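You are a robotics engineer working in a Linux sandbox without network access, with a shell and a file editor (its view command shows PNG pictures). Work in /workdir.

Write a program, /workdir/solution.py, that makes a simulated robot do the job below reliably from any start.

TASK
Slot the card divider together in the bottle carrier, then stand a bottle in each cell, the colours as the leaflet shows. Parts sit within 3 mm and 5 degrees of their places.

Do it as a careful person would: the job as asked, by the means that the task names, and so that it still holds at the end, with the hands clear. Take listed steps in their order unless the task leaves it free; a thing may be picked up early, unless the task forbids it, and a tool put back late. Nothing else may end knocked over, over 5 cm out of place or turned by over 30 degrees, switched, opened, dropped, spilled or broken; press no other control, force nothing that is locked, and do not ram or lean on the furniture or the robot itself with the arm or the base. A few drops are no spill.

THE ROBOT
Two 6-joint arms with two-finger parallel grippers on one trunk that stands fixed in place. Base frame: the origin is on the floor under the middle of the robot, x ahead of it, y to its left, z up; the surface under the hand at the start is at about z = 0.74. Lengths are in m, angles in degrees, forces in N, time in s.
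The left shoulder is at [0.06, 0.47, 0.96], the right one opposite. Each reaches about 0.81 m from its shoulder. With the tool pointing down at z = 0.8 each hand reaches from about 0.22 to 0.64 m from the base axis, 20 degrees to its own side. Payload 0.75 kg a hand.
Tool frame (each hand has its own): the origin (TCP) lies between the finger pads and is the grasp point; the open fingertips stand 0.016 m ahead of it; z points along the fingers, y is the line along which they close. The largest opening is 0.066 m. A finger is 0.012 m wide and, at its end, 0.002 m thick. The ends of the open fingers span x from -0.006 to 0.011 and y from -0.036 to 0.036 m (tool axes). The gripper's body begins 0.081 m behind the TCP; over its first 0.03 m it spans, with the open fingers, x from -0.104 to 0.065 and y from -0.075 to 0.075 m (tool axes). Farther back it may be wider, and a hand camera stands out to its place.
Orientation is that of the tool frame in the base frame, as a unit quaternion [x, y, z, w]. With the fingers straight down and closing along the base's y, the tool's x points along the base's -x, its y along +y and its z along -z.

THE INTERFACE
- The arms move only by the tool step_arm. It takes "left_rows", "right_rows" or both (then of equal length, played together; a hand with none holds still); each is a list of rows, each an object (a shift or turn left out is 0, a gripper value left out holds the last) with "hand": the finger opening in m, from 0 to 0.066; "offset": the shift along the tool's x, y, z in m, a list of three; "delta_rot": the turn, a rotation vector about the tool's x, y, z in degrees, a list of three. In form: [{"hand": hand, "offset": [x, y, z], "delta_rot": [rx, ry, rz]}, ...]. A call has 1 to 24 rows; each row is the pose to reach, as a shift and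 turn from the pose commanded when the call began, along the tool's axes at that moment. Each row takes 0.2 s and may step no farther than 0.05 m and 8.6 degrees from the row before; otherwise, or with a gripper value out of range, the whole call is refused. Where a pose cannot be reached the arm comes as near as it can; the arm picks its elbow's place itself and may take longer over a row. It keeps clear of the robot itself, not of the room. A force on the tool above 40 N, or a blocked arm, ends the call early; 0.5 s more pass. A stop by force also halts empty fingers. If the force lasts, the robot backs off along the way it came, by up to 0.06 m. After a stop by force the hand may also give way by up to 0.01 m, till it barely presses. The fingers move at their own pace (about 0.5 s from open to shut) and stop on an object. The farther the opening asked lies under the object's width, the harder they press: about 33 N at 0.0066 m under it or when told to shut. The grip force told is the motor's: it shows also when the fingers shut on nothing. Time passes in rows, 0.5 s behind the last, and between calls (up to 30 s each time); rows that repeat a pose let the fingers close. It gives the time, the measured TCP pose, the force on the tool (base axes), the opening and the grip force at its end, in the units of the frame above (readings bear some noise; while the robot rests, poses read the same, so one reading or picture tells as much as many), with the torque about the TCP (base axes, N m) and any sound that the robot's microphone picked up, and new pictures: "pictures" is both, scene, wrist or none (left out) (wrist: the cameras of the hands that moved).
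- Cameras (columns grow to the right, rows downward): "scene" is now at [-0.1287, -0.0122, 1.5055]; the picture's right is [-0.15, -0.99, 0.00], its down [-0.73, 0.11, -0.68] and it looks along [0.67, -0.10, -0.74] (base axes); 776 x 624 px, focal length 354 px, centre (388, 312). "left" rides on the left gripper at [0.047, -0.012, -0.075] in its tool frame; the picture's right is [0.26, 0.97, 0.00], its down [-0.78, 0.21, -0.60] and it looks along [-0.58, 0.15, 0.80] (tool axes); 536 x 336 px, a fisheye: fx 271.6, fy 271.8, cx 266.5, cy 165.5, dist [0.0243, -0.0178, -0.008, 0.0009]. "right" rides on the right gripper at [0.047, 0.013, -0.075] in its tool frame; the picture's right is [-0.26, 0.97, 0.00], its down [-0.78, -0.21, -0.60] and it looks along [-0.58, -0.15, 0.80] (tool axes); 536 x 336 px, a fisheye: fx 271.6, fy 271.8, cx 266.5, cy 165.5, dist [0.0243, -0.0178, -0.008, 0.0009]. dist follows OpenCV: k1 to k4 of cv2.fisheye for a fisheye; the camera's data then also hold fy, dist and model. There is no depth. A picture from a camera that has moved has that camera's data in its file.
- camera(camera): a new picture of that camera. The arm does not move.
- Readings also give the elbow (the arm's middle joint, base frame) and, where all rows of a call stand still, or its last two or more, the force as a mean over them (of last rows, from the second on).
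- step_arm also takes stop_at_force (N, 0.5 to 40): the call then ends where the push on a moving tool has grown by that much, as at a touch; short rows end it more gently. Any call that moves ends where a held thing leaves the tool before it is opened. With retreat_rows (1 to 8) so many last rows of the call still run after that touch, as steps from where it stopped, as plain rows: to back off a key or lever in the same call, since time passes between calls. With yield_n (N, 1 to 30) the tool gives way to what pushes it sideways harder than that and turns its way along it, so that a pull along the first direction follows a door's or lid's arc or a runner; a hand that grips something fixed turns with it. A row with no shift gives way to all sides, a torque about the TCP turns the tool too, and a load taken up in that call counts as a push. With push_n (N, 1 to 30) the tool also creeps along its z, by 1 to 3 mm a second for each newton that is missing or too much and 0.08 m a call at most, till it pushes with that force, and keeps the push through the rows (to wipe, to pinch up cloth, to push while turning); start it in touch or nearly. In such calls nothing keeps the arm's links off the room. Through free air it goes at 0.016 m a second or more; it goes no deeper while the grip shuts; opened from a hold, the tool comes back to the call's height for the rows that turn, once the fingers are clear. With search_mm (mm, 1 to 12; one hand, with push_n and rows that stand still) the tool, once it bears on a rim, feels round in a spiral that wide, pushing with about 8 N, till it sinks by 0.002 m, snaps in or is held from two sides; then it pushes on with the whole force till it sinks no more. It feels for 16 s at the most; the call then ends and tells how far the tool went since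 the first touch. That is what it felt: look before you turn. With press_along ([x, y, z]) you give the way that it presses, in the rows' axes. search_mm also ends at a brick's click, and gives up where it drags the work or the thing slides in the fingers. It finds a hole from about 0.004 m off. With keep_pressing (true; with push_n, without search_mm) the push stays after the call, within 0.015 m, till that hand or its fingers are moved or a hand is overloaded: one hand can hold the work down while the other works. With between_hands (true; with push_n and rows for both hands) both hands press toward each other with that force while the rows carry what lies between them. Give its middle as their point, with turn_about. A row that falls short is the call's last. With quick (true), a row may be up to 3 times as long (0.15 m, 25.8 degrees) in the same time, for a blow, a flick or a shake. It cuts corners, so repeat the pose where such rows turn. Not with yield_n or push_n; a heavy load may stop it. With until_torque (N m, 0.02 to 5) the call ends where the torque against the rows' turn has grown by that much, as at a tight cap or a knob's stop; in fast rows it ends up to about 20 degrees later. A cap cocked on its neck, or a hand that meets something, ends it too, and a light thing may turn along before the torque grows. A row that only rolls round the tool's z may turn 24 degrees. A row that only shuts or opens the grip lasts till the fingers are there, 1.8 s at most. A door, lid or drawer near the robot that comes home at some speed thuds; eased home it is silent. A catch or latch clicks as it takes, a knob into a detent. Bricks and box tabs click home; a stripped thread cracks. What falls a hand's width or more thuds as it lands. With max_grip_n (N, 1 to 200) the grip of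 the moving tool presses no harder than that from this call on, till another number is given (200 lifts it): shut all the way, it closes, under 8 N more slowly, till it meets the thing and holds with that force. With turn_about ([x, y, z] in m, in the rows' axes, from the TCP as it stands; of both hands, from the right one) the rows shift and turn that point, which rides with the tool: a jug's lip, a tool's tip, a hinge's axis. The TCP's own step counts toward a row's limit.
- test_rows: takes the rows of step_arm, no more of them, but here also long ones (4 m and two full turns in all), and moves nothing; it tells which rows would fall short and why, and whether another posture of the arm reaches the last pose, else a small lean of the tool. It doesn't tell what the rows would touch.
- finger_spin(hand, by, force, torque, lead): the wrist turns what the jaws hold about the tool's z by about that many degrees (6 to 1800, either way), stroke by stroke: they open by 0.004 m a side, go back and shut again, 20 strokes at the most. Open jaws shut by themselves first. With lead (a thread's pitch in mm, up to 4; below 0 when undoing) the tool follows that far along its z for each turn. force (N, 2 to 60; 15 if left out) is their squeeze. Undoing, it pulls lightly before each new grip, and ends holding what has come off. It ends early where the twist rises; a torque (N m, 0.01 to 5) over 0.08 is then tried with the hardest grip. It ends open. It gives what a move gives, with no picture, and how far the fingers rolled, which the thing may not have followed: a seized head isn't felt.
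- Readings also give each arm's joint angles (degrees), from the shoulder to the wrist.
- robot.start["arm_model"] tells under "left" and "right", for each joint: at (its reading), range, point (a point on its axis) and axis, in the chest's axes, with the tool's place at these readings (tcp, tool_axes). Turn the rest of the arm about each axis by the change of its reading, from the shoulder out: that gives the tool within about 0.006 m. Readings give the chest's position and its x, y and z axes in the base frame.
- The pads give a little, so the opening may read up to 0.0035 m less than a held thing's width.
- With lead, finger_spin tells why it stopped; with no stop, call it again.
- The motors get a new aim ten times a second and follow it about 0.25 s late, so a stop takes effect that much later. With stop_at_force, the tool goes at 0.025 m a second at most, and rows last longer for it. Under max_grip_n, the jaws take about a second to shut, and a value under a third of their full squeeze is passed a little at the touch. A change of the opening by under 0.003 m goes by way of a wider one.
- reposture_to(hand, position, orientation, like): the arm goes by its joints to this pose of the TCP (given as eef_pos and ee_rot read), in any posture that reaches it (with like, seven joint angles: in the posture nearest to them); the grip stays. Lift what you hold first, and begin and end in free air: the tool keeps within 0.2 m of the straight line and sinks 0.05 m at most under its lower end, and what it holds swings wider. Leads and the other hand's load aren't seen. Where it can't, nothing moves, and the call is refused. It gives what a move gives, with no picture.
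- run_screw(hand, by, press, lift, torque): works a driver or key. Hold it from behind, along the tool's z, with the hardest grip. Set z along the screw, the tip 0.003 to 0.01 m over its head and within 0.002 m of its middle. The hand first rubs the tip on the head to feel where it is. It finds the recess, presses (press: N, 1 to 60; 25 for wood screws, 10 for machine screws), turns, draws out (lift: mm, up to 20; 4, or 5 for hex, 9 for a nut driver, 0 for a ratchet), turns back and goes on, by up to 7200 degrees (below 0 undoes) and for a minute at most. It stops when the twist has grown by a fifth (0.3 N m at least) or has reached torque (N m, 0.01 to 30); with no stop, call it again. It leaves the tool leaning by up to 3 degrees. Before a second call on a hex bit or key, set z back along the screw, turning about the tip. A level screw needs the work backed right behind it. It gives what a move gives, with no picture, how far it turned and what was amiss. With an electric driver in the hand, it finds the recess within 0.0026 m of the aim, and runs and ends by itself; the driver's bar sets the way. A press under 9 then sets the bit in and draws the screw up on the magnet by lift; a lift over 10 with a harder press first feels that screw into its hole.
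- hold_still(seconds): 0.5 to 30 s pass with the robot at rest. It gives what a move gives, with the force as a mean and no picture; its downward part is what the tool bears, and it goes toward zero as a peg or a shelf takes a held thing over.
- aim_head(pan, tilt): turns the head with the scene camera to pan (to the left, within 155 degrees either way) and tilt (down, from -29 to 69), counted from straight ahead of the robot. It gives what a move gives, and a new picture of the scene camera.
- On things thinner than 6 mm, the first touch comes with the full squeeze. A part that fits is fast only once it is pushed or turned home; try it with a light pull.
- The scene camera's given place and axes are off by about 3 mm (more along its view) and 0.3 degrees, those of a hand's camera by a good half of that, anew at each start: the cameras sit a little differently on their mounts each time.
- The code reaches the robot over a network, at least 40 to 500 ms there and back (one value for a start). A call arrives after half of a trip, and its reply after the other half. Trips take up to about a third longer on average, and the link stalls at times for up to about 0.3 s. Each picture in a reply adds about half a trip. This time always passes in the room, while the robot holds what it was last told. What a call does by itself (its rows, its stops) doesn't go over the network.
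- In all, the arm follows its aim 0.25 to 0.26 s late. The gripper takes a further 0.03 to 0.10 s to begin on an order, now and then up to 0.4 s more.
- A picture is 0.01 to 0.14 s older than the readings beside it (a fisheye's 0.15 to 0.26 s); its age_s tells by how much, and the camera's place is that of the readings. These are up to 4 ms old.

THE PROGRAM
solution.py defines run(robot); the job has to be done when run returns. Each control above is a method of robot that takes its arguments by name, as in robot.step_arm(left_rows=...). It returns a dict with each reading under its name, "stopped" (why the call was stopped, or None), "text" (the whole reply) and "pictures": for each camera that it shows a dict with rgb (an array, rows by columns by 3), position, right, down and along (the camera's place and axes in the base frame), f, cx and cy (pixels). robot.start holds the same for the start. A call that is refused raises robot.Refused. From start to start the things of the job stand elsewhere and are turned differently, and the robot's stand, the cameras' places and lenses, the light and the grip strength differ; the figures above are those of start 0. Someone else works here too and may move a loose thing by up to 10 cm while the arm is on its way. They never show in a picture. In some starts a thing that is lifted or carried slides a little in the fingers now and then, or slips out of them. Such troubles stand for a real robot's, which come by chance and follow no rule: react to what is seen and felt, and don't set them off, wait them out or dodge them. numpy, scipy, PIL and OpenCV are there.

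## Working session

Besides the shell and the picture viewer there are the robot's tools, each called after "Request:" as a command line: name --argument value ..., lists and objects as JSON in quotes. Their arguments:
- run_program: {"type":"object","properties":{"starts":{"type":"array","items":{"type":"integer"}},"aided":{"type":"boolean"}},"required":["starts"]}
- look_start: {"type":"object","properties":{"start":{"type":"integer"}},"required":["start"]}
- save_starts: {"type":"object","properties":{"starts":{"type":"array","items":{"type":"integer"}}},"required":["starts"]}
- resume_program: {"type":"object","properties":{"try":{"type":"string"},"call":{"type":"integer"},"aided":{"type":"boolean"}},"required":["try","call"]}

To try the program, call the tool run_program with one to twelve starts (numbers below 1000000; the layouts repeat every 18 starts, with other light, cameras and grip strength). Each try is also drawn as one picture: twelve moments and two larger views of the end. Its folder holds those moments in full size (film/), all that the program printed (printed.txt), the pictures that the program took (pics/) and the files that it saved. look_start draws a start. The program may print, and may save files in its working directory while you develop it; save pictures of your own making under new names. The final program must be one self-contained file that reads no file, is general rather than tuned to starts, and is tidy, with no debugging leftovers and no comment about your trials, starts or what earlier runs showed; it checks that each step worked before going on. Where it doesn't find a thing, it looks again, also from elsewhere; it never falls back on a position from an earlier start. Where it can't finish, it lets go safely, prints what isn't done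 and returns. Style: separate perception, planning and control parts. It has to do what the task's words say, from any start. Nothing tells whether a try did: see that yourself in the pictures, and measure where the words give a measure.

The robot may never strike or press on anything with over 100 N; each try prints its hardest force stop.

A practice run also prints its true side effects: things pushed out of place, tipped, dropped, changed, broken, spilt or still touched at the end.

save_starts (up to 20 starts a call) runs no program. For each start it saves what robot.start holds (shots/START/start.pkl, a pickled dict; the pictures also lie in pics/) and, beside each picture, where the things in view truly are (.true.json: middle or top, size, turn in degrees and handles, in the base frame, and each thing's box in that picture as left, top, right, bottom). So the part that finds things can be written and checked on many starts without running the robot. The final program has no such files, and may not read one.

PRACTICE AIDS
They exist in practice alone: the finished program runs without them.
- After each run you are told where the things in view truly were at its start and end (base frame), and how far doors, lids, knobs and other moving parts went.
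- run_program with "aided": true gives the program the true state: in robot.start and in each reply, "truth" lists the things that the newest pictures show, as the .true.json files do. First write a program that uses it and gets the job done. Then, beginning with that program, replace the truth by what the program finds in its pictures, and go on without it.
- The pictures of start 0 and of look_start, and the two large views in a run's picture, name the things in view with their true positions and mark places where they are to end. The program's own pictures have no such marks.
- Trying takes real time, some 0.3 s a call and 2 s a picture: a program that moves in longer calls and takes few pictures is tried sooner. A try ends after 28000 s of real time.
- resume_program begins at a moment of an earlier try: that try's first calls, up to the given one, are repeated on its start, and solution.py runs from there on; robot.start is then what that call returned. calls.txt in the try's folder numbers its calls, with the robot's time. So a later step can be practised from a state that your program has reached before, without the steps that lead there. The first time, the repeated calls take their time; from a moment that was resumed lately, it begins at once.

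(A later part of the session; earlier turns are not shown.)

```bash
cd /workdir && cat src/e_plan.py
```

```text
# ======================================================================================================================
# Planning: clearance, routes and viewpoints
# ======================================================================================================================

WIDE_OPEN = 0.066
LONGEST_SPAN = 0.601
# The robot's own platform and the feet of its arms.
FURNITURE = [(pose([-0.13, 0, 0.785]), np.array([0.3, 0.7, 0.045]), 0),
             *((pose([0.06, y, 0.83]), np.full(3, 0.06), 0.06) for y in (-0.47, 0.47))]


def joined(balls):
    """One set of balls out of several, each for one posture or many."""
    return (np.concatenate([centres.reshape(-1, 3) for centres, _ in balls]),
            np.concatenate([np.broadcast_to(radii, centres.shape[:-1]).ravel() for centres, radii in balls]))


class Room:
    """What an arm has to keep clear of: the table (or a higher level), things and the other arm's balls."""

    def __init__(self, things, balls=None, level=TABLE):
        self.solids = FURNITURE + [solid for thing in things for solid in thing.solids()]
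        self.balls, self.level = balls, level

    def clearance(self, centres, radii):
        """The least gap of each set of balls, counted up to 5 cm."""
        points = centres.reshape(-1, 3)
        gaps = points[:, 2] - self.level
        for T, half, rounding in self.solids:
            near = (np.abs(points - T[:3, 3]) < np.abs(T[:3, :3]) @ half + 0.095).all(1)
            beyond = np.maximum(np.abs((points[near] - T[:3, 3]) @ T[:3, :3]) - half + [rounding, rounding, 0], 0)
            beside = np.maximum(np.hypot(beyond[:, 0], beyond[:, 1]) - rounding, 0)
            gaps[near] = np.minimum(gaps[near], np.hypot(beside, beyond[:, 2]))
        if self.balls is not None:
            distances, nearest = KDTree(self.balls[0]).query(points, 4)
            gaps = np.minimum(gaps, (distances - self.balls[1][nearest]).min(1))
        return np.minimum((gaps.reshape(centres.shape[:-1]) - radii).min(-1), 0.05)


def workable(chain, q):
    """Whether postures lie inside the joints' ranges, with neither elbow nor wrist straight or folded up."""
    margin = np.array([4, 1, 4, 4, 8, 4]) * DEG
    inside = ((q > chain.low + margin) & (q < chain.high - margin)).all(-1)
    wrist_bend = q[..., 4] + min(chain.errors[4], 0)
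    return inside & (q[..., 2] > 20 * DEG) & (q[..., 2] < 155 * DEG) & (wrist_bend > 9 * DEG)


def level_path(chain, stops):
    """A path through four stops on which the tool only turns as it must between the first and the last."""
    q = np.concatenate([np.linspace(a, b, 10) for a, b in zip(stops, stops[1:])])
    T, swing = chain.true_pose(q), rot(Z, q[:, 0])
    ends = Rotation.from_matrix((np.swapaxes(swing, 1, 2) @ T[:, :3, :3])[[0, -1]])
    R = swing @ Slerp([0, 1], ends)(np.clip((np.arange(30) - 10) / 9, 0, 1)).as_matrix()
    return chain.solve(pose(T[:, :3, 3] + (R - T[:, :3, :3])[:, :, 2] * chain.HAND, R))


def paced(chain, stops):
    """The path through the stops in rows of even length, shorter ones at both ends."""
    q = np.r_[[stops[0]], chain.divide(stops, 0.02, 5 * DEG)]
    T = chain.read_pose(q)
    D = inverse(T[:-1]) @ T[1:]
    length = np.r_[0, np.cumsum(np.max([np.linalg.norm(D[:, :3, 3], axis=1) / 0.028,
                                        Rotation.from_matrix(D[:, :3, :3]).magnitude() / (7 * DEG),
                                        np.abs(np.diff(q, axis=0)).max(1) / (10 * DEG)], axis=0) + 1e-9)]
    marks = np.cumsum(np.r_[0.35, 0.7, np.ones(max(int(length[-1]) - 1, 0)), 0.7, 0.35])
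    marks *= length[-1] / marks[-1]
    return np.transpose([np.interp(marks, length, column) for column in q.T])


def plan_route(chain, start, goal, tool_balls, room, upright=False, margin=0.015):
    """Rows from one posture to another, drawing the hand up and in on the way as far as needed; or None."""
    ends = room.clearance(*arm_balls(chain, np.array([start, goal]), tool_balls))
    for share, high in itertools.product((0, 0.15, 0.3, 0.5, 0.75, 1), ([5, 70], [-25, 110])):
        lifted = [q + share * np.r_[0, np.array(high) * DEG - q[1:3], 0, 0, 0] for q in (start, goal)]
        stops = np.array([start, *lifted, goal])
        if upright:
            stops = level_path(chain, stops)
            if not (np.abs(np.diff(stops, axis=0)) < 1).all() or (np.abs(stops[:, 3:]) > chain.high[3:] - DEG).any():
                continue
        path = paced(chain, stops)
        rows = np.arange(len(path))
        needed = np.minimum(np.minimum(ends[0] + 0.004 * rows, ends[1] + 0.004 * rows[::-1]) - 2 * MM, margin)
        if (room.clearance(*arm_balls(chain, path, tool_balls)) >= needed).all():
            return path
    return None


def parked(chain, q):
    """A posture beside the work, out of the scene camera's way."""
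    return np.r_[np.array([20 * np.sign(chain.shoulder[1]), -20, 108, 0, 88]) * DEG, np.clip(q[5], -2.7, 2.7)]


FROM_ABOVE = [(tilt, np.pi) for tilt in (25 * DEG, 37 * DEG, 50 * DEG, 62 * DEG)]
FROM_ASIDE = [(tilt, 0.0) for tilt in (-10 * DEG, 3 * DEG, 15 * DEG, 27 * DEG)]
ASKEW = [(tilt, roll) for tilt in (15 * DEG, 35 * DEG) for roll in (-np.pi / 2, np.pi / 2)]


def viewpoints(calibration, aim, distances, attitudes, room, margin):
    """Free postures in which the hand's camera looks at the aim, and the camera's poses in them."""
    chain, mount = calibration.chain, calibration.lens.mount
    azimuth, tilt, roll, distance = np.transpose(
        [(a, *b, c) for a in np.arange(24) * 15 * DEG for b in attitudes for c in distances])
    R = tool_rotation(azimuth, tilt, roll) @ mount[:3, :3]
    cameras = pose(aim - distance[:, None] * R[:, :, 2], R)
    q = chain.solve(cameras @ inverse(mount))
    free = workable(chain, q) & (q[:, 2] > 35 * DEG)
    free[free] = room.clearance(*arm_balls(chain, q[free], hand_balls(WIDE_OPEN))) >= margin
    return q[free], cameras[free]


def share_in_sight(lens, cameras, points, things=(), balls=None):
    """For each pose of a hand's camera the share of the points that it would show."""
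    shown = [lens.shows(lens.project(carry(inverse(T), points)), WIDE_OPEN) & ~hidden(T[:3, 3], points, things, balls)
             for T in cameras]
    return np.mean(shown, axis=1) if shown else np.zeros(0)


def travel(start, goals):
    return np.abs(goals - start).max(-1)


def rim_points(carrier):
    corners = carry(carrier.pose, patches(carrier)[0][0])
    return np.linspace(corners, np.roll(corners, 1, 0), 6, endpoint=False).reshape(-1, 3) + Z * MM


def plan_calibration_view(calibration, start, carrier, room):
    """The posture whose picture of the carrier tells most about the arm's errors; or None."""
    first = not calibration.sightings
    q, cameras = viewpoints(calibration, carrier.top, (0.3, 0.35) if first else (0.24, 0.3, 0.36),
                            FROM_ABOVE + FROM_ASIDE + ASKEW, room, 0.05 if first else 0.025)
    merit = 8 * share_in_sight(calibration.lens, cameras, rim_points(carrier)) - 0.7 * travel(start, q)
    if not first:
        merit += [np.linalg.slogdet(calibration.play(joints, []).spread)[1] for joints in q]
    merit -= 8 * (travel(start, q) < 10 * DEG)
    return q[merit.argmax()] if len(q) else None


def plan_overview(calibration, start, aim, carrier, room):
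    """A posture for a picture of the table round the aim, if possible with the carrier in it; or None."""
    q, cameras = viewpoints(calibration, aim, (0.3, 0.35), FROM_ABOVE + FROM_ASIDE[:1], room, 0.025)
    around = aim + np.r_[ring(0.08, 0)[::4], ring(0.17, 0)[::2]]
    merit = (2 * share_in_sight(calibration.lens, cameras, around) - 0.12 * travel(start, q)
             + share_in_sight(calibration.lens, cameras, rim_points(carrier)))
    return q[merit.argmax()] if len(q) else None


def plan_watch(calibration, start, thing, carrier, others, worker):
    """A posture from which the free hand sees a held thing over the carrier along the thing's y; or None."""
    x, y, z = SIZE[thing.kind] * [0.5, 0.5, 0.7]
    outline = carry(thing.pose, [[a * x, 0, b * z] for a in (-1, 1) for b in (0, 0.15, 0.3, 0.6, 1)] +
                    [[a * x, 0, 0] for a in (-0.5, 0, 0.5)])
    q, cameras = viewpoints(calibration, (2 * thing.pose[:3, 3] + carrier.top) / 3, (0.23, 0.28, 0.34), FROM_ASIDE,
                            Room(others, joined([worker])), 0.03)
    merit = np.abs(cameras[:, :3, 2] @ thing.pose[:3, 1]) - 0.15 * travel(start, q)
    merit -= 3 * np.linalg.norm(cameras[:, :3, 3] - thing.pose[:3, 3], axis=1)
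    if thing.kind == "bottle":
        # Glass shows best against the plain table, that is, from higher up.
        merit += 4 * np.minimum(unit(cameras[:, :3, 3] - thing.top)[:, 2], 0.3)
    best = np.argsort(-merit)[:70]
    in_the_way = (worker[0][len(worker[0]) // 2], worker[1])
    merit = merit[best] + sum(
        weight * share_in_sight(calibration.lens, cameras[best], points, things, in_the_way)
        for weight, points, things in ((2.5, outline, others), (1.5, rim_points(carrier), [*others, thing])))
    return q[best[merit.argmax()]] if len(q) else None


# ======================================================================================================================
# Planning: which hand takes a thing how, and by way of where
# ======================================================================================================================

RISES = np.array([0, 0.03, 0.06, 0.095, 0.125, 0.162])
TILTS = np.array([12, 20, 28, 35, 42, 48, 54, 59, 63, 67, 72]) * DEG
FINGERTIP = 0.016 * Z
# How far the fingers open round a thing, outside the carrier and in it.
OPENING_OUTSIDE = {"long": 0.022, "short": 0.022, "bottle": 0.036}
OPENING_INSIDE = {"long": 0.016, "short": 0.016, "bottle": 0.029}


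@dataclass(eq=False)
class Station:
    """How an arm stands at a thing: the thing's pose, the tool's in the thing's frame, the joints at each rise."""
    chain: Chain
    pose: np.ndarray
    grasp: np.ndarray
    joints: np.ndarray
    opening: float = 0.0
    cost: float = 0.0

    def swept(self, opening):
        return arm_balls(self.chain, self.joints, hand_balls(opening))


@dataclass
class Leg:
    """One hand's share in moving a thing."""
    start: Station
    end: Station
    cost: float


def raised(chain, T, rise):
    """Tool poses moved up, and toward the shoulder as far as reach demands; and that distance."""
    T = shifted(T, np.multiply.outer(rise, Z))
    wrist = chain.wrist_offset(T)
    allowed = np.sqrt(np.maximum(LONGEST_SPAN ** 2 - wrist[..., 2] ** 2, 0))
    pull = np.maximum(np.linalg.norm(wrist[..., :2], axis=-1) - allowed, 0)
    return shifted(T, -pull[..., None] * unit(wrist * [1, 1, 0])), pull


def grasps_for(kind):
    """Tool poses in the thing's frame, and their costs. For the sake of reach, a cap may be held nearer to the
    fingertips, and the long strip near its end or just pinched there."""
    def fan(point, tilts, cost, setback=0.0):
        return pose(point, tool_rotation(0.0, tilts)) @ pose(-setback * Z), cost + ((tilts / DEG - 35) / 20) ** 2

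    if kind == "bottle":
        fans = [fan([0, 0, 0.128], TILTS, 0), fan([0, 0, 0.128], TILTS[3:], 1.5, 0.008)]
    elif kind == "short":
        fans = [fan([-0.029, 0, 0.072], TILTS, 0)]
    else:
        fans = [fan([-0.025, 0, 0.072], TILTS, 0), fan([-0.075, 0, 0.072], TILTS[3:], 4),
                fan([-0.07, 0, 0.075], TILTS[:5], 4, FINGERTIP[2])]
    return tuple(map(np.concatenate, zip(*fans)))


def bite(kind, grasps):
    """How far the fingertips reach below the thing's top."""
    return SIZE[kind][2] - grasps[..., 2, 3] - grasps[..., 2, :3] @ FINGERTIP


def ways_round(kind, T):
    """The poses in which the thing looks the same."""
    turns = 36 if kind == "bottle" else 2
    return T @ pose(rotation=rot(Z, np.arange(turns) * 2 * np.pi / turns))


def ways_to_take(thing):
    """As ways_round; a strip may also be taken by fingers that lean across it. These aim a little beyond the strip,
    since it pushes them back and would bind in its stand if it leaned with them."""
    poses = ways_round(thing.kind, thing.pose)
    if thing.kind == "bottle":
        return poses
    leans = np.r_[0, mirrored(np.arange(3, 19, 1.5)[:, None], 0).ravel()] * DEG
    hinge = Z * (STRIP_HEIGHT + 5 * MM)
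    return (poses[:, None] @ pose(hinge, rot(X, leans)) @ pose(-hinge)).reshape(-1, 4, 4)


def find_stations(chain, kind, poses, choices, room, opening, straight, rises=RISES):
    """The best station for each grasp and each way that the wrist is rolled. The hand must be able to go straight
    up by `straight`, and the thing has to be clear of the room above that."""
    grasps, grasp_costs = choices
    T, pull = raised(chain, (poses[:, None] @ grasps)[:, :, None], rises)
    q = chain.solve(T)
    across = np.arcsin(np.abs(poses[:, 2, 1] - poses[0, 2, 1] * np.sign(poses[:, :3, 0] @ poses[0, :3, 0])))
    wrench = np.outer(across, bite(kind, grasps))
    able = workable(chain, q).all(-1) & ~pull[..., rises <= straight].any(-1) & (wrench < 2.3 * MM)
    way, grasp = np.nonzero(able & (np.abs(np.diff(q, axis=-2)) < 1).all((-1, -2)))
    q, pull = q[way, grasp], pull[way, grasp]
    gap = room.clearance(*arm_balls(chain, q, hand_balls(opening))).min(-1)
    for index in np.unique(grasp):
        load = arm_balls(chain, q[grasp == index][:, rises > straight], load_balls(kind, inverse(grasps[index])))
        drawn_in = pull[grasp == index][:, rises > straight] > 0
        gap[grasp == index] = np.minimum(gap[grasp == index],
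                                         np.where(drawn_in, room.clearance(*load), 1).min(-1, initial=1))
    cost = (grasp_costs[grasp] + across[way] / DEG + 8 * wrench[way, grasp] / MM + np.exp((0.008 - gap) / 0.004)
            + np.exp((36 * DEG - q[:, rises <= straight, 2].min(-1)) / (8 * DEG)) + 10 * pull[:, -1]
            + np.exp((20 * DEG - q[..., 4].min(-1)) / (8 * DEG)) + np.exp((q[:, 0, 1] - 66 * DEG) / (2 * DEG))
            + np.exp((np.abs(q[..., 5]).max(-1) - 168 * DEG) / (5 * DEG)) + 0.2 * np.abs(np.pi - np.abs(q[:, 0, 5])))
    return {(grasp[k], q[k, 0, 5] > 0): Station(chain, poses[way[k]], grasps[grasp[k]], q[k], opening, cost[k])
            for k in np.argsort(-cost) if gap[k] > 3 * MM}


def best_leg(kind, starts, ends):
    """The cheapest pair of stations with one grasp; a bottle is not swung round to the wrist's other roll."""
    legs = [Leg(a, b, a.cost + b.cost + 0.2 * travel(a.joints[-1], b.joints[-1]))
            for (grasp, roll), a in starts.items() for (other_grasp, other_roll), b in ends.items()
            if grasp == other_grasp and (roll == other_roll or kind != "bottle")]
    return min(legs, key=lambda leg: leg.cost, default=None)


def total(legs):
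    return sum(leg.cost + 2.5 for leg in legs) if legs and all(legs) else np.inf


def plan_move(chains, thing, goal, others, spots=(), held=None):
    """One or two legs that bring the thing to the goal, or None. Between two legs a strip goes from hand to hand and
    a bottle stands on one of the spots. `held` is the station of a hand that has the thing already."""
    kind, room, choices = thing.kind, Room(others), grasps_for(thing.kind)
    if held:
        choices = np.r_[choices[0], [held.grasp]], np.r_[choices[1], 0]

    def stations(poses):
        inside = overlaps(Thing(kind, poses[0]), [other for other in others if other.kind == "carrier"])
        opening, straight = (OPENING_INSIDE[kind], RISES[3]) if inside else (OPENING_OUTSIDE[kind], RISES[1])
        return {chain: {key: station for key, station
                        in find_stations(chain, kind, poses, choices, room, opening, straight).items()
                        if not inside or kind == "bottle" or bite(kind, station.grasp) > 0.012} for chain in chains}

    def legs(starts, ends):
        return [best_leg(kind, starts[chain], ends[chain]) for chain in starts]

    starts = ({held.chain: {(len(choices[0]) - 1, held.joints[0, 5] > 0): held}} if held
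              else stations(ways_to_take(thing)))
    if not any(starts.values()):
        return None
    ends = stations(ways_round(kind, goal))
    plans = [[leg] for leg in legs(starts, ends)]
    if min(map(total, plans)) > 6 and any(ends.values()):
        if kind == "bottle":
            vias = [stations(ways_round(kind, spot)) for spot in spots]
        else:
            vias = [{chain: meeting(chain, kind, choices, room, x, y) for chain in chains}
                    for x in (0.34, 0.42) for y in (-0.05, 0.05)]
        plans += [[first, second] for via in vias for first in legs(starts, via) for second in legs(via, ends)
                  if first and second and (kind == "bottle" or first.end.chain is not second.start.chain)]
    best = min(plans, key=total)
    return best if total(best) < np.inf else None


def meeting(chain, kind, choices, room, x, y):
    """Stations at a strip that is held up across the table, each hand keeping to its own end."""
    T = on_table(x, y, -np.sign(chain.shoulder[1]) * np.pi / 2, RISES[-1] + 0.01)
    stations = find_stations(chain, kind, T[None], choices, room, OPENING_OUTSIDE[kind], 1.0, RISES[:3])
    return {key: station for key, station in stations.items() if carry(station.grasp, -0.1 * Z)[0] < -0.078}


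def free_spots(things):
    """Places on the table with room round a bottle, those that both arms reach best first."""
    spots = np.mgrid[0.27:0.66:0.03, -0.54:0.4:0.03, TABLE:TABLE + 1].reshape(3, -1).T
    column = spots[:, None] + np.outer([0, 0.06, 0.12], Z)
    spots = spots[Room(things, level=0).clearance(column, np.array([0.01, 0.035, 0.035])) > 0.03]
    return [pose(spot) for spot in spots[np.argsort(np.hypot(spots[:, 0] - 0.06, np.abs(spots[:, 1]) + 0.47))]]


def spread_out(spots, count):
    return [thing.pose for thing in apart([Thing("bottle", spot) for spot in spots], 0.07)[:count]]


def plan_filling(chains, table, place, relays, without=()):
    """The loose part for a place, and its legs. Of like parts, one farther left goes to a place farther left."""
    parts = sorted((part for part in table.loose if place.takes(part)), key=lambda part: part.pose[1, 3])
    if place.kind == "bottle" and any(other.colour == place.colour and other.offset[0, 3] > place.offset[0, 3]
                                      for other in table.open_places):
        parts.reverse()
    options = []
    for rank, part in enumerate(parts):
        legs = plan_move(chains, part, table.in_carrier(place.offset), table.things(part, *without), relays)
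        options.append((total(legs) + 4 * rank, part, legs))
        if options[-1][0] < 4 * rank + 8:
            break
    return min(options, key=lambda option: option[0], default=(0, None, None))[1:]


def plan_aside(chains, table, thing, spots, held=None):
    """The legs that put a thing down well away from the carrier and the strips, or None."""
    busy = [table.carrier, *table.stands]
    spots = [spot for spot in spots if min(flat_distance(spot, other.pose) for other in busy) > 0.26
             and flat_distance(spot, thing.pose) > 0.05]
    plans = [plan_move(chains, thing, spot, table.things(thing), held=held) for spot in spread_out(spots, 5)]
    return min(plans, key=total, default=None)


def walled_in_later(chains, table):
    """The loose bottles that will be much harder to get at once the carrier is full."""
    def cost(bottle, others):
        return min((station.cost for chain in chains
                    for station in find_stations(chain, "bottle", ways_to_take(bottle), grasps_for("bottle"), Room(others),
                                                 OPENING_OUTSIDE["bottle"], RISES[1]).values()), default=np.inf)

    bottles = [thing for thing in table.loose if thing.kind == "bottle"]
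    full = table.things(*bottles) + [Thing("bottle", table.in_carrier(cell.offset)) for cell in table.cells]
    return [bottle for bottle in bottles if cost(bottle, full) > cost(bottle, table.things(bottle)) + 5]


def plan_step(chains, table, spots, load=None, held=None):
    """The thing to move next, its place (None for a bottle that is only put aside) and its legs; or None.
    What a hand holds comes first, then what stands amiss in the carrier, then what would get walled in."""
    place, relays = table.open_places[0], spread_out(spots, 6)
    urgent = [load] if load else [part for part in table.loose if overlaps(part, [table.carrier])]
    for first in urgent or (walled_in_later(chains, table) if place.kind == "bottle" else []):
        legs = place.takes(first) and plan_move(chains, first, table.in_carrier(place.offset), table.things(first),
                                                relays, held)
        if legs:
            return first, place, legs
        legs = first.kind == "bottle" and plan_aside(chains, table, first, spots, held)
        if legs:
            return first, None, legs
    if urgent:
        return None
    part, legs = plan_filling(chains, table, place, relays)
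    if total(legs) > 8:
        bottles = [thing for thing in table.loose if thing.kind == "bottle"]
        free_part, free_legs = plan_filling(chains, table, place, relays, bottles)
        if total(free_legs) < total(legs) - 5:
            swept = joined([station.swept(station.opening) for leg in free_legs for station in (leg.start, leg.end)])
            gaps = {bottle: Room([bottle], level=0).clearance(*swept) for bottle in bottles if bottle is not free_part}
            for bottle in sorted((bottle for bottle in gaps if gaps[bottle] < 0.01), key=gaps.get):
                aside = plan_aside(chains, table, bottle, spots)
                if aside:
                    return bottle, None, aside
    return (part, place, legs) if legs else None
```

```bash
cd /workdir && cat src/f_arm.py src/g_skills.py
```

```text
# ======================================================================================================================
# Control: moving an arm
# ======================================================================================================================

RUN_UP = 9 * MM
# The share of a miss that the next try allows for; the rest is scatter.
LEARNING = 0.35


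class Trouble(Exception):
    """A step did not work."""


class NotSeen(Trouble):
    """A picture does not show a thing where it was thought to be."""


class Arm:
    """Drives one arm along joint paths, leading each joint by its sag and by the friction in its way of travel."""

    SAG = np.array([0, 0.165, 0.18, 0.55, 0.55, 0]) * DEG
    FRICTION = np.array([0.27, 0.18, 0.40, 0.14, 0.11, 0.28]) * DEG
    FRICTION_PER_LOAD = np.array([0, 0.077, 0, 0.15, 0, 0]) * DEG
    REVERSAL = np.array([0.05, 0.1, 0.12, 0.15, 0.15, 0.2]) * DEG
    LEAST_ELBOW = 17 * DEG

    def __init__(self, robot, side):
        self.robot, self.side = robot, side
        self.chain = Chain(side, robot.start)
        self.load = self.in_hand = None
        self.note(robot.start)
        self.calibration = Calibration(self.chain, self.q, robot.start["pictures"][side])
        self.command = self.resting_command()

    def note(self, reply):
        self.q = self.chain.joints_from(reply)
        self.opening = reply[self.side + "_gripper_width"]
        if self.load:
            self.load.pose = self.pose @ self.in_hand

    @property
    def pose(self):
        return self.chain.true_pose(self.q)

    def tool_balls(self):
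        balls = hand_balls(self.opening)
        return np.r_[balls, load_balls(self.load.kind, self.in_hand)] if self.load else balls

    def balls(self):
        return arm_balls(self.chain, self.q, hand_balls(self.opening))

    def trail(self, q, way):
        """How far the joints come to rest from their command after travelling this way."""
        torque = self.chain.gravity(q, BOTTLE_WEIGHT if self.load and self.load.kind == "bottle" else 0.0)
        return self.SAG * torque - way * (self.FRICTION + self.FRICTION_PER_LOAD * np.abs(torque))

    def resting_command(self):
        return self.q - self.trail(self.q, 0.0)

    def anchor(self):
        """In free air: command an absolute pose, so that later steps, which are relative, start from a known one."""
        self.command = self.resting_command()
        T = self.chain.read_pose(self.command)
        like = np.insert(self.command * self.chain.signs / DEG, 2, 0.0)
        self.note(self.robot.reposture_to(hand=self.side, position=T[:3, 3].tolist(), like=like.tolist(),
                                          orientation=Rotation.from_matrix(T[:3, :3]).as_quat().tolist()))

    def send(self, commands, opening=None, **options):
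        """Play joint commands as rows, as many calls as that takes."""
        commands = self.chain.divide([self.command, *commands], 0.045, 8 * DEG)
        for first in range(0, len(commands), 24):
            part = commands[first:first + 24]
            steps = inverse(self.chain.read_pose(self.command)) @ self.chain.read_pose(part)
            rows = [{"offset": T[:3, 3].round(6).tolist(),
                     "delta_rot": Rotation.from_matrix(T[:3, :3]).as_rotvec(degrees=True).round(4).tolist()}
                    for T in steps]
            if opening is not None:
                rows = [dict(row, hand=opening) for row in rows]
            reply = self.robot.step_arm(**{self.side + "_rows": rows}, **options)
            self.note(reply)
            self.command = part[-1]
            if reply["stopped"] or "out of reach" in reply["text"]:
                self.command = self.resting_command()
                raise Trouble(f"the {self.side} arm stopped: {reply['stopped'] or 'out of reach'}")

    def follow(self, path, opening=None):
        """Move through the joint readings of the path, one row each."""
        if np.isnan(path).any():
            raise Trouble(f"the {self.side} arm does not reach")
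        commands, way = [], np.zeros(6)
        for before, q in zip([self.q, *path], path):
            way = np.clip(way + (q - before) / self.REVERSAL, -1, 1)
            commands.append(q - self.trail(q, way))
        low = np.where(np.arange(6) == 2, self.LEAST_ELBOW, self.chain.low + 0.5 * DEG)
        self.send(np.clip(commands, low, self.chain.high - 0.5 * DEG), opening)

    def glide(self, *goals, step=0.012):
        """Move the tool in straight lines through true poses."""
        poses = [self.pose]
        for goal in goals:
            twist = twist_between(poses[-1], goal, goal[:3, 3])
            rows = int(max(np.linalg.norm(twist[:3]) / step, np.linalg.norm(twist[3:]) / (2 * DEG))) + 1
            poses.extend(line(poses[-1], goal, rows))
        self.follow(self.chain.solve(np.array(poses[1:])))

    def settle(self, goal, point, tolerance, tries=4):
        """Come down to a pose, anew from just above till a point of the tool's frame is where it should be.
        Shorter corrections would get lost in the joints' friction."""
        aim = goal
        for _ in range(tries):
            run_up = [shifted(aim, RUN_UP * Z)] if self.pose[2, 3] < aim[2, 3] + RUN_UP else []
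            self.glide(*run_up, aim, step=7 * MM)
            miss = carry(self.pose, point) - carry(goal, point)
            if np.linalg.norm(miss * [1, 1, 0.5]) < tolerance:
                break
            aim = shifted(aim, -LEARNING * miss.clip(-3 * MM, 3 * MM))

    def move_over(self, T, first, last, opening=None):
        """Move up or down between two heights above a pose, gently at both ends."""
        share = (1 - np.cos(np.linspace(0, np.pi, int(abs(last - first) / 0.018) + 3)[1:])) / 2
        self.follow(self.chain.solve(raised(self.chain, T, first + share * (last - first))[0]), opening)

    def rise(self, height):
        self.move_over(self.pose, 0.0, height)

    def grip(self, opening):
        self.send([self.resting_command()], opening)

    def feels(self, kind):
        """Whether the shut fingers stand as far apart as a thing of this kind keeps them."""
        return 0.011 < self.opening < 0.024 if kind == "bottle" else 0.001 < self.opening < 0.008

    def let_go(self, opening):
        self.load = None
        self.grip(opening)

    def load_play(self):
        """How the load may sit otherwise than thought: it can slide and swivel between the pads."""
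        turn = [0.7, 1.8, 0.7] if self.load.kind == "bottle" else [0.5, 3, 0.5]
        return play_in(self.pose, [self.load], np.array([3, 1.2, 3]) * MM, np.array(turn) * DEG)


# ======================================================================================================================
# Control: both arms and the cameras
# ======================================================================================================================

class Rig:
    """Moves the arms among the things and past each other, and looks with the cameras."""

    def __init__(self, robot, table):
        self.robot, self.table = robot, table
        self.arms = [Arm(robot, side) for side in SIDES]
        self.surveyed = False

    def arm_at(self, station):
        return next(arm for arm in self.arms if arm.chain is station.chain)

    def other(self, arm):
        return next(other for other in self.arms if other is not arm)

    def room(self, arm):
        """Till all parts are found, a bottle may stand anywhere."""
        level = TABLE if self.surveyed else TABLE + BOTTLE_HEIGHT
        return Room(self.table.things(arm.load), self.other(arm).balls(), level)

    def route(self, arm, goal):
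        balls = arm.tool_balls() if arm.load else np.r_[arm.tool_balls(), hand_balls(WIDE_OPEN)]
        upright = bool(arm.load) and arm.load.kind == "bottle"
        path = plan_route(arm.chain, arm.q, goal, balls, self.room(arm), upright)
        return plan_route(arm.chain, arm.q, goal, balls, self.room(arm)) if path is None and upright else path

    def travel(self, arm, goal, right_of_way=True):
        """Bring the arm to a posture, an empty hand wide open; with right of way the other arm is parked if need be."""
        path = self.route(arm, goal)
        if path is None and right_of_way:
            self.park(self.other(arm))
            path = self.route(arm, goal)
        if path is None:
            raise Trouble(f"the {arm.side} arm has no free way")
        arm.follow(path, None if arm.load else WIDE_OPEN)

    def park(self, arm, right_of_way=False):
        goal = parked(arm.chain, arm.q)
        if travel(arm.q, goal) > 5 * DEG:
            self.travel(arm, goal, right_of_way)

    def approach(self, station):
        """Clear the station of the other arm and go to its top."""
        arm = self.arm_at(station)
        other = self.other(arm)
        if not other.load and Room([], other.balls(), level=0).clearance(*station.swept(WIDE_OPEN)).min() < 0.025:
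            self.park(other)
        self.travel(arm, station.joints[-1], not other.load)
        return arm

    def scene_view(self):
        picture = self.robot.camera(camera="scene")["pictures"]["scene"]
        centres, radii = joined([arm.balls() for arm in self.arms])
        return View(picture["rgb"], Lens(picture), frame_of(picture), self.table.things(), (centres, radii + 0.01))

    def hand_views(self, arms):
        reply = self.robot.hold_still(seconds=0.5)
        for arm in self.arms:
            arm.chain.slack = np.eye(4)
            arm.note(reply)
        return [View(self.robot.camera(camera=arm.side)["pictures"][arm.side]["rgb"], arm.calibration.lens,
                     arm.calibration.camera_pose(arm.q, arm.chain.errors), self.table.things(),
                     self.other(arm).balls(), arm.opening) for arm in arms]

    def look(self, arms, things, plays=(), sought=()):
        """Take a picture with each arm's camera and bring the things, the loads and the arms into line with them."""
        views, holders = self.hand_views(arms), [arm for arm in arms if arm.load]
        expected = [view.pose for view in views]
        own = [arm.calibration.play(arm.q, [view, arm.load] if arm.load else [view]) for arm, view in zip(arms, views)]
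        things, plays = [*(arm.load for arm in holders), *things], [*own, *plays, *(a.load_play() for a in holders)]
        others, carrier = self.table.things(), self.table.carrier
        if not locate(views, things, plays, others, sought):
            raise NotSeen("not seen where expected: " + " or ".join(thing.name for thing in sought))
        for arm, view, T, play in zip(arms, views, expected, own):
            if carrier in things and support([view], carrier, others) > 0.7:
                arm.calibration.learn(arm.q, T, view.pose, play)
            arm.calibration.pin(arm.q, view.pose)
        for arm in holders:
            if arm.load.kind == "bottle" and len(views) > 1 and arm.load.pose[2, 3] > TABLE + STRIP_HEIGHT:
                find_swing(views, arm.load, self.table.things(arm.load))
            arm.in_hand = inverse(arm.pose) @ arm.load.pose
        return views


# ======================================================================================================================
# Control: skills
# ======================================================================================================================

RIM = SIZE["carrier"][2] - FLOOR
END_PLAY = 0.5 * MM
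HOVER = 1.5 * MM
HELD_UP = 3.6 * MM
# How high over its place a load is first looked at.
FIRST_LOOK = {"long": 0.073, "short": 0.104, "bottle": 0.125}


def close_on(arm, thing, way, station):
    """From just above, shut the fingers on a thing; `way` turns its frame to that in which the grasp is given.
    Gives the tool's pose before they shut."""
    grasp = station.grasp
    arm.settle(thing.pose @ way @ grasp, np.zeros(3), 1.8 * MM)
    unloaded = arm.pose
    arm.grip(0.0)
    if not arm.feels(thing.kind):
        arm.grip(station.opening)
        raise Trouble(f"the {arm.side} hand missed the {thing.name}")
    # The pads centre the thing and square it, so only its place in their plane is left over.
    offset = twist_between(inverse(grasp), inverse(arm.pose) @ thing.pose @ way, np.zeros(3))
    arm.load, arm.in_hand = thing, twisted(inverse(grasp), offset * [1, 0, 1, 0, 1, 0], np.zeros(3))
    return unloaded


def check_load(arm):
    if not arm.feels(arm.load.kind):
        raise Trouble(f"the {arm.load.name} has left the {arm.side} hand")


def draw_out(arm, unloaded):
    """Pull a strip out of its stand. It would bind there if it pushed the fingers aside, so they hold against that."""
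    aim, counter = unloaded, unloaded @ inverse(arm.pose)
    for _ in range(3):
        aim = counter @ aim
        aim[2, 3] = unloaded[2, 3]
        arm.glide(aim, shifted(aim, RISES[1] * Z), step=5 * MM)
        if arm.pose[2, 3] > unloaded[2, 3] + SIZE["stand"][2] + 2 * MM:
            return
    raise Trouble(f"the {arm.load.name} binds in its stand")


def take(rig, thing, station):
    way, turn = inverse(thing.pose) @ station.pose, DEG * (thing.kind in STRIPS)
    arm = rig.approach(station)
    rig.look([arm], [thing], [sliding(thing, 5 * MM, 2 * turn)], [thing])
    arm.move_over(thing.pose @ way @ station.grasp, RISES[-1], 0.035, station.opening)
    rig.look([arm], [thing], [sliding(thing, 3 * MM, turn)], [thing])
    unloaded = close_on(arm, thing, way, station)
    try:
        if thing.kind in STRIPS:
            draw_out(arm, unloaded)
        arm.rise(station.pose[2, 3] + RISES[-1] - thing.pose[2, 3])
    except Trouble:
        if thing.pose[2, 3] < station.pose[2, 3] + RISES[1]:
            arm.let_go(station.opening)
        raise
    check_load(arm)


def hand_over(rig, giving, taking):
    giver = rig.approach(giving)
    giver.move_over(giving.pose @ giving.grasp, RISES[2], 0.0)
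    taker, strip, way = rig.approach(taking), giver.load, inverse(giving.pose) @ taking.pose
    check_load(giver)
    rig.look([taker, giver], [], [], [strip])
    taker.move_over(strip.pose @ way @ taking.grasp, RISES[2], RISES[1], taking.opening)
    close_on(taker, strip, way, taking)
    giver.let_go(giving.opening)
    giver.glide(shifted(giver.pose @ pose(-0.04 * Z), 0.03 * Z))
    check_load(taker)


def set_down(rig, station):
    arm = rig.approach(station)
    thing = arm.load
    arm.move_over(station.pose @ station.grasp, RISES[-1], RISES[1])
    check_load(arm)
    rig.look([arm], [], [], [thing])
    arm.glide(shifted(station.pose, 6 * MM * Z) @ inverse(arm.in_hand))
    arm.glide(shifted(station.pose, -2 * MM * Z) @ inverse(arm.in_hand), step=3 * MM)
    arm.let_go(station.opening)
    thing.pose = station.pose
    arm.rise(RISES[3])
    rig.look([arm], [thing], [sliding(thing, 3 * MM)], [thing])


def post_watcher(rig, arm, station):
    """Bring the free hand's camera to where it sees the load over its place; the arms that can look at it."""
    watcher, table = rig.other(arm), rig.table
    hovering = replace(arm.load, pose=shifted(station.pose, max(FIRST_LOOK[arm.load.kind] - 0.025, 0.08) * Z))
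    goal = plan_watch(watcher.calibration, watcher.q, hovering, table.carrier, table.things(arm.load),
                      station.swept(arm.opening))
    if goal is None or rig.route(watcher, goal) is None:
        return [arm]
    rig.travel(watcher, goal, right_of_way=False)
    return [arm, watcher]


class Insertion:
    """Brings a hand's load home in the carrier. Targets are poses of the load in the carrier's frame."""

    def __init__(self, rig, station, place):
        self.rig, self.table, self.station, self.place = rig, rig.table, station, place
        self.opening = station.opening
        self.home = inverse(rig.table.carrier.pose) @ station.pose
        self.arm = rig.approach(station)
        self.part = self.arm.load
        self.eyes = post_watcher(rig, self.arm, station)

    def tool_at(self, target):
        return self.table.in_carrier(target) @ inverse(self.arm.in_hand)

    def measure(self):
        check_load(self.arm)
        self.rig.look(self.eyes, self.table.landmarks, [self.table.carrier_play()], [self.table.carrier, self.part])

    def miss(self, target):
        """How far the ends of the load's foot are from where the target has them, along the carrier's axes."""
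        foot = np.outer([-0.5, 0.5], X * SIZE[self.part.kind][0])
        return carry(inverse(self.table.carrier.pose) @ self.part.pose, foot) - carry(target, foot)

    def align(self, target):
        """In free air: look, and bring the load to the target, till a look finds it nearly there."""
        for _ in range(4):
            self.measure()
            if np.abs(self.miss(target) * [1, 1, 0.2]).max() < 4 * MM:
                return
            self.arm.glide(self.tool_at(target))
        raise Trouble(f"the {self.part.name} does not come to rest over the {self.place.name}")

    def lower(self, start, *targets):
        """Go through the targets; where the load does not get there, go back to the start and try again."""
        allowance = np.zeros(3)
        for _ in range(4):
            self.arm.glide(*(self.tool_at(shifted(T, allowance)) for T in (start, *targets)), step=5 * MM)
            miss = self.miss(targets[-1])
            if max(np.abs(miss[:, :2]).max(), miss[:, 2].max()) < HELD_UP:
                return
            allowance[:2] -= LEARNING * miss[:, :2].mean(0).clip(-3 * MM, 3 * MM)
        raise Trouble(f"the {self.part.name} is blocked on its way into the {self.place.name}")

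    def descend(self, start, *stages):
        """Lower by stages, each of which ends shortly past an edge that the load may meet."""
        for stage in stages:
            self.lower(start, *stage)
            start = stage[-1]

    def above(self, height, aside=(0, 0)):
        return shifted(self.home, [*aside, height])

    def nosing(self, depth, gap, tail=10 * MM):
        """The strip with its far corner so deep under the rim and so far from the wall, its near one higher by tail."""
        length = SIZE[self.part.kind][0]
        corner = [length / 2 + END_PLAY - gap - max(depth, 0) * tail / length, 0, RIM - depth]
        return self.home @ pose(corner, rot(Y, np.arcsin(tail / length))) @ pose(-length / 2 * X)

    def slot_strip(self):
        """The far corner goes into its groove and up to the wall; then the near end has room to swing in."""
        poised = self.nosing(-5 * MM, 2.3 * MM)
        if self.part.kind == "short":
            over_slot = self.above(STRIP_HEIGHT + 6 * MM)
            self.align(over_slot)
            self.descend(over_slot, [self.above(STRIP_HEIGHT - 9 * MM)], [poised])
            self.measure()
        else:
            self.align(poised)
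        back = -END_PLAY * self.home[:2, 0]
        self.descend(poised, [self.nosing(3 * MM, 2.3 * MM), self.nosing(6 * MM, -1.3 * MM)],
                     [self.nosing(7 * MM, -1.5 * MM, 0.0)],
                     [self.nosing(14 * MM, -1.5 * MM, 0.0), self.above(0.025, back), self.above(HOVER, back)])

    def stand_bottle(self):
        """The foot passes the divider's top a little outward, and then the lower rim along the divider."""
        x, y = self.place.offset[:2, 3]
        outward = np.array([np.sign(x) * (abs(x) > PITCH), np.sign(y)]) * MM
        poised = self.above(STRIP_HEIGHT + 0.01, 3 * outward)
        self.align(poised)
        self.descend(poised, [self.above(STRIP_HEIGHT - 7 * MM, 3 * outward)],
                     [self.above(RIM + 8 * MM, -2.2 * outward), self.above(RIM - 7 * MM, -2.2 * outward)],
                     [self.above(HOVER + RUN_UP + 3 * MM)])

    def check_depth(self):
        self.measure()
        miss = self.miss(self.home)
        if np.abs(miss[:, :2]).max() > 7 * MM or miss[:, 2].max() > (0.022 if self.part.kind == "bottle" else 7 * MM):
            raise Trouble(f"the {self.part.name} has not gone home in the {self.place.name}")

    def release(self):
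        """Let go of the load, a bottle centred just over the floor, and see how it sits."""
        arm, part, table = self.arm, self.part, self.table
        if part.kind == "bottle":
            arm.settle(self.tool_at(self.above(HOVER)), carry(arm.in_hand, 0.02 * Z), 1.1 * MM, tries=6)
        arm.let_go(self.opening)
        part.pose = table.in_carrier(self.home)
        arm.rise(RISES[3])
        arm.grip(WIDE_OPEN)
        seat = (sliding(part, 2 * MM) if part.kind == "bottle"
                else play_in(part.pose, [part], np.array([1, 1, 2]) * MM, np.array([1, 1, 0.5]) * DEG))
        riding = sliding(table.carrier, 2 * MM, 0.7 * DEG, [*table.seated, part])
        self.rig.look(self.eyes, [part, *table.landmarks], [riding, seat], [table.carrier, part])

    def grip_again(self):
        self.arm.move_over(self.part.pose @ self.station.grasp, RISES[3], RISES[1], self.opening)
        close_on(self.arm, self.part, np.eye(4), self.station)
        if self.part.kind in STRIPS:
            self.lower(self.above(2 * HOVER), self.home)

    def carry_out(self):
        arm, part, table = self.arm, self.part, self.table
        arm.move_over(self.tool_at(self.home), RISES[-1], FIRST_LOOK[part.kind])
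        if part.kind == "bottle":
            self.stand_bottle()
        else:
            self.slot_strip()
        self.check_depth()
        self.release()
        for tolerance in np.array([1.8, 1.8, 2.0, 2.2, 2.5]) * MM:
            if not table.sits_right(part, self.place, tolerance):
                self.grip_again()
                self.release()
        if not table.sits_right(part, self.place):
            raise Trouble(f"the {part.name} does not sit right in the {self.place.name}")
        table.loose.remove(part)
        self.place.part = part
```

```bash
cd /workdir && cat src/h_job.py; cat dev/build.sh dev/wrap.py dev/x/few.py dev/x/long.py
```

```text
# ======================================================================================================================
# Control: the job
# ======================================================================================================================

HEAD_AIMS = [(-6, 50), (12, 46), (-22, 54)]
OVERVIEWS = {"left": [(0.42, 0.28), (0.62, 0.28), (0.62, 0.05)],
             "right": [(0.33, -0.1), (0.62, -0.14), (0.62, -0.42), (0.36, -0.42)]}
CALIBRATION_VIEWS = 5
MOST_STEPS, MOST_TROUBLES = 150, 6


class Job:
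    def __init__(self, robot):
        self.robot, self.table = robot, Table()
        self.rig = Rig(robot, self.table)
        self.scene = None
        self.surveys = 0

    def find_carrier(self):
        """With the arms out of the way, find the carrier in the scene camera, turning the head if need be."""
        table = self.table
        for arm in self.rig.arms:
            self.rig.park(arm, right_of_way=True)
        for pan, tilt in HEAD_AIMS:
            self.robot.aim_head(pan=pan, tilt=tilt)
            self.scene = self.rig.scene_view()
            if table.find_fixtures([self.scene]):
                return
        raise NotSeen("the carrier or the leaflet is not to be seen")

    def calibrate(self, arm):
        """Look at the carrier from several postures to learn how the arm truly stands."""
        views = []
        for _ in range(2 * CALIBRATION_VIEWS):
            if len(arm.calibration.sightings) >= CALIBRATION_VIEWS:
                return views
            goal = plan_calibration_view(arm.calibration, arm.q, self.table.carrier, self.rig.room(arm))
            if goal is not None:
                self.rig.travel(arm, goal)
                views += self.rig.look([arm], self.table.landmarks, [], [self.table.carrier])
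        raise Trouble(f"the {arm.side} hand's camera does not show the carrier well enough")

    def overview(self, arm):
        """Pictures of the arm's half of the table, from somewhat other places at each survey."""
        views, table = [], self.table
        aside = rot(Z, 2.4 * self.surveys) @ X * min(self.surveys, 1) * 0.05
        for x, y in OVERVIEWS[arm.side]:
            goal = plan_overview(arm.calibration, arm.q, aside + [x, y, TABLE + 0.06], table.carrier, self.rig.room(arm))
            if goal is not None:
                self.rig.travel(arm, goal)
                views += self.rig.look([arm], table.landmarks, [table.carrier_play()])
        return views

    def survey(self):
        """Find all parts with the hands' cameras, looking again from elsewhere while one is missing."""
        table, views = self.table, []
        self.find_carrier()
        for _ in range(3):
            for arm in reversed(self.rig.arms):
                self.rig.park(self.rig.other(arm), right_of_way=True)
                views += self.calibrate(arm) + self.overview(arm)
            self.surveys += 1
            table.take_stock(views, self.scene)
            if not table.lacking():
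                self.rig.surveyed = True
                return
        raise Trouble("no part found for the " + ", ".join(place.name for place in table.lacking()))

    def holding(self):
        """The load of the hand that has one, and how that hand stands."""
        arm = next((arm for arm in self.rig.arms if arm.load), None)
        return (arm.load, Station(arm.chain, arm.load.pose, inverse(arm.in_hand), arm.q[None])) if arm else (None, None)

    def spots(self):
        things = self.table.things(self.holding()[0])
        return [spot for spot in free_spots(things) if looks_bare(self.scene, spot, things)]

    def step(self):
        """Do the one thing that brings the next open place nearer to being filled."""
        rig, table = self.rig, self.table
        for arm in rig.arms:
            arm.chain.slack = np.eye(4)
        load, held = self.holding()
        plan = plan_step([arm.chain for arm in rig.arms], table, self.spots(), load, held)
        if plan is None:
            raise Trouble(f"no way to fill the {table.open_places[0].name}")
        thing, place, legs = plan
        if not load:
            take(rig, thing, legs[0].start)
        elif len(legs) == 1 and place:
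            Insertion(rig, legs[0].end, place).carry_out()
        elif thing.kind == "bottle":
            set_down(rig, legs[0].end)
        else:
            hand_over(rig, legs[0].end, legs[1].start)

    def lift_hands(self):
        for arm in self.rig.arms:
            if arm.load and not arm.feels(arm.load.kind):
                self.table.loose.remove(arm.load)
                arm.let_go(OPENING_INSIDE[arm.load.kind])
            lowest = arm.load.pose[2, 3] if arm.load else arm.pose[2, 3] - 0.03
            if lowest < TABLE + RISES[-1] - 0.01:
                arm.rise(TABLE + RISES[-1] - lowest)
            arm.anchor()

    def put_down(self):
        """Stand the load of a hand on a free spot, if there is a way to."""
        load, held = self.holding()
        legs = plan_aside([held.chain], self.table, load, self.spots(), held)
        if legs:
            set_down(self.rig, legs[0].end)

    def recover(self, trouble):
        """Lift the hands clear. A bottle in hand is put down for a new grip; with empty hands all is surveyed anew."""
        self.lift_hands()
        load = self.holding()[0]
        if not load:
            self.rig.surveyed = False
            return
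        if load.kind == "bottle":
            self.put_down()
        if isinstance(trouble, NotSeen):
            self.find_carrier()

    def work(self):
        """Fill the places one by one; give up where one and the same place has seen too many troubles."""
        troubles, trouble = Counter(), Trouble()
        for _ in range(MOST_STEPS):
            places = self.table.open_places
            if not places or troubles[places[0]] > MOST_TROUBLES:
                break
            try:
                if trouble:
                    self.recover(trouble)
                trouble = None
                if self.rig.surveyed:
                    self.step()
                else:
                    self.survey()
            except (Trouble, self.robot.Refused) as error:
                print(f"Trouble: {error}.")
                trouble = error
                troubles[places[0]] += 1

    def withdraw(self):
        """Put down what a hand still holds, and take the hands away."""
        self.lift_hands()
        if self.holding()[0]:
            self.put_down()
        for arm in self.rig.arms:
            self.rig.park(arm, right_of_way=True)

    def finish(self):
        try:
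            self.withdraw()
        except (Trouble, self.robot.Refused) as error:
            print(f"Trouble: {error}.")
        if self.table.open_places:
            print("Not done: nothing sits in the " + ", ".join(place.name for place in self.table.open_places) + ".")
        else:
            print("Done: the divider and all bottles are in place.")


def run(robot):
    job = Job(robot)
    job.work()
    job.finish()
#!/bin/bash
# build.sh [extra dev files]: development build; build.sh final: the plain program
cd /workdir
if [ "$1" = final ]; then cat src/*.py > solution.py; else cat src/*.py dev/wrap.py "$@" > solution.py; fi
python3 -c "import ast;ast.parse(open('solution.py').read())" && wc -l solution.py


# ---------------------------------------------------------------- development tracing (never in the final file)
import pickle as _pk, time as _tm, traceback as _tb, builtins as _bi
np.set_printoptions(precision=1, suppress=True, linewidth=220)
_U = np.r_[[MM] * 3, [DEG] * 3]
class _D: f = None; n = 0; t = 0; log = []; truth = []; last = {}; job = None; fresh = []
def say(*a): _bi.print(f"[{_D.n} {_D.t:.0f}s]", *a, file=_D.f, flush=True)
def print(*a): _bi.print(*a); say("!!", *a)
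class _Rec:
    def __init__(s, r): s.r, s.start, s.Refused = r, r.start, r.Refused
    def __getattr__(s, name):
        def call(**k):
            try: o = getattr(s.r, name)(**k)
            except s.Refused as e: _D.log.append((name, k, str(e))); raise
            _D.n += 1; _D.t = o.get("t") or _D.t
            if name == "hold_still": _D.fresh = []
            if o.get("truth") and o.get("pictures"): _D.truth = o["truth"]; _D.fresh += [t for t in o["truth"] if t not in _D.fresh]
            if "left_eef_pos" in o: _D.last = o
            _D.log.append((name, k, dict(o, pictures={c: {a: b for a, b in p.items() if a != "rgb"} for c, p in (o.get("pictures") or {}).items()})))
            if o.get("stopped") or "sound" in o["text"]: say("STOP/SOUND", o.get("stopped"), [l for l in o["text"].split("\n") if "sound" in l])
            return {a: b for a, b in o.items() if a != "truth"}
        return call
_KIND = {"long divider strip": "long", "short divider strip": "short", "miniature bottle": "bottle", "bottle carrier": "carrier"}
def _true(t, pool=None):
    m = carry(t.pose, Z * SIZE[t.kind][2] / 2); c = [x for x in (pool or _D.fresh) if _KIND.get(x["name"]) == t.kind]
    if not c: return None, None
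    x = min(c, key=lambda x: np.linalg.norm(m - x["centre"])); return x, m - x["centre"]
def _err(t, pool=None):
    car = _D.job.table.carrier; x, e = _true(t, pool); cx, ce = _true(car, pool)
    if ce is not None: _D.off = ce
    if x is None: return ""
    if t is car: return f"true{x['centre'][:2]}{x['yaw']:.0f} off{e / MM}"
    return f"err{(e - getattr(_D, 'off', 0)) / MM} lean {lean(t.pose) / DEG:.1f}/{x['tilt']}"
def _wrap(owner, name, after=None, before=None):
    f = owner[name] if isinstance(owner, dict) else getattr(owner, name)
    def g(*a, **k):
        b = before(*a, **k) if before else None
        r = f(*a, **k)
        if after: after(r, b, *a, **k)
        return r
    owner.__setitem__(name, g) if isinstance(owner, dict) else setattr(owner, name, g)
def _loc(r, b, views, things, plays, others, sought):
    say("  look", r, " | ".join(f"{t.name} {[round(float(support([v], t, others)), 2) for v in views]} {_err(t)}" for t in things),
        "moved", *[twist_between(T, p.members[0].pose, p.pivot) / _U for T, p in zip(b, plays)])
_wrap(globals(), "locate", _loc, lambda v, t, plays, o, s: [p.members[0].pose for p in plays])
def _fol(r, b, arm, path, opening=None):
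    T = arm.chain.true_pose(path[-1])
    say("    mv", arm.side[0], len(path), T[:3, 3] / MM, "e", twist_between(T, arm.pose, T[:3, 3]) / _U, "F", _D.last[arm.side + "_wrist_force"], "q", (arm.q / DEG).round())
_wrap(Arm, "follow", _fol)
_wrap(Arm, "grip", lambda r, b, arm, o: say("    grip", arm.side[0], o, arm.opening, "e", twist_between(b, arm.pose, b[:3, 3]) / _U, "F", _D.last[arm.side + "_wrist_force"]), lambda arm, o: arm.pose)
def _ps(r, b, *a):
    say("PLAN %.1fs" % (_tm.process_time() - b), r and (r[0].name, r[0].pose[:3, 3] / MM, r[1] and r[1].name, [(l.start.chain.side, round(np.arccos(-l.start.grasp[2, 2]) / DEG), round(float(l.cost), 1)) for l in r[2]]))
_wrap(globals(), "plan_step", _ps, lambda *a: _tm.process_time())
def _fp(r, b, table, views, scene):
    pool = [t for e in _D.log[-90:] if isinstance(e[2], dict) for t in e[2].get("truth") or []]
    say("PARTS %.1fs" % (_tm.process_time() - b), len(views))
    for t in table.loose: say("   ", t.name, t.pose[:2, 3] / MM, round(float(likeness(nearest_views(views, t.top, table.things(t)), t, table.things())), 2), _err(t, pool))
_wrap(Table, "take_stock", _fp, lambda *a: _tm.process_time())
_wrap(globals(), "read_leaflet", lambda r, b, *a: say("LEAFLET", r))
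_wrap(Insertion, "release", lambda r, b, ins: say("SEAT", ins.part.name, ins.place.name, "%.1f" % (ins.table.misfit(ins.part, ins.place) / MM), (ins.part.pose[:3, 3] - ins.table.in_carrier(ins.place.offset)[:3, 3]) / MM, _err(ins.part)))
_wrap(globals(), "find_swing", lambda r, b, v, t, *a: b is not t.pose and say("  SWIVEL", twist_between(b, t.pose, t.top) / _U, _err(t)), lambda v, t, *a: t.pose)
_wrap(Insertion, "miss", lambda r, b, *a: say("      miss", *(r / MM)))
_wrap(Insertion, "lower", lambda r, b, ins, *a: _D.n - b > 1 and say("RETRIES", ins.part.kind, _D.n - b - 1, round(a[-1][2, 3] / MM)), lambda *a: _D.n)
_wrap(Job, "__init__", lambda r, b, job, robot: setattr(_D, "job", job))
_run = run
def run(robot, out="trace.txt", log="log.pkl"):
    _D.f = open(out, "w"); _D.log = []; _D.n = 0; _D.fresh = robot.start.get("truth") or []
    try: _run(_Rec(robot))
    except Exception: print("CRASH", _tb.format_exc()[-900:])
    finally:
        say("END cpu", _tm.process_time())
        if log: _pk.dump((robot.start, _D.log), open(log, "wb"))
MOST_TROUBLES = 2
class _End(BaseException): pass
def _stop(*a): raise _End
_wrap(globals(), "hand_over", _stop)
_run2 = run
def run(robot, *a):
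    try: _run2(robot, *a)
    except _End: pass
```

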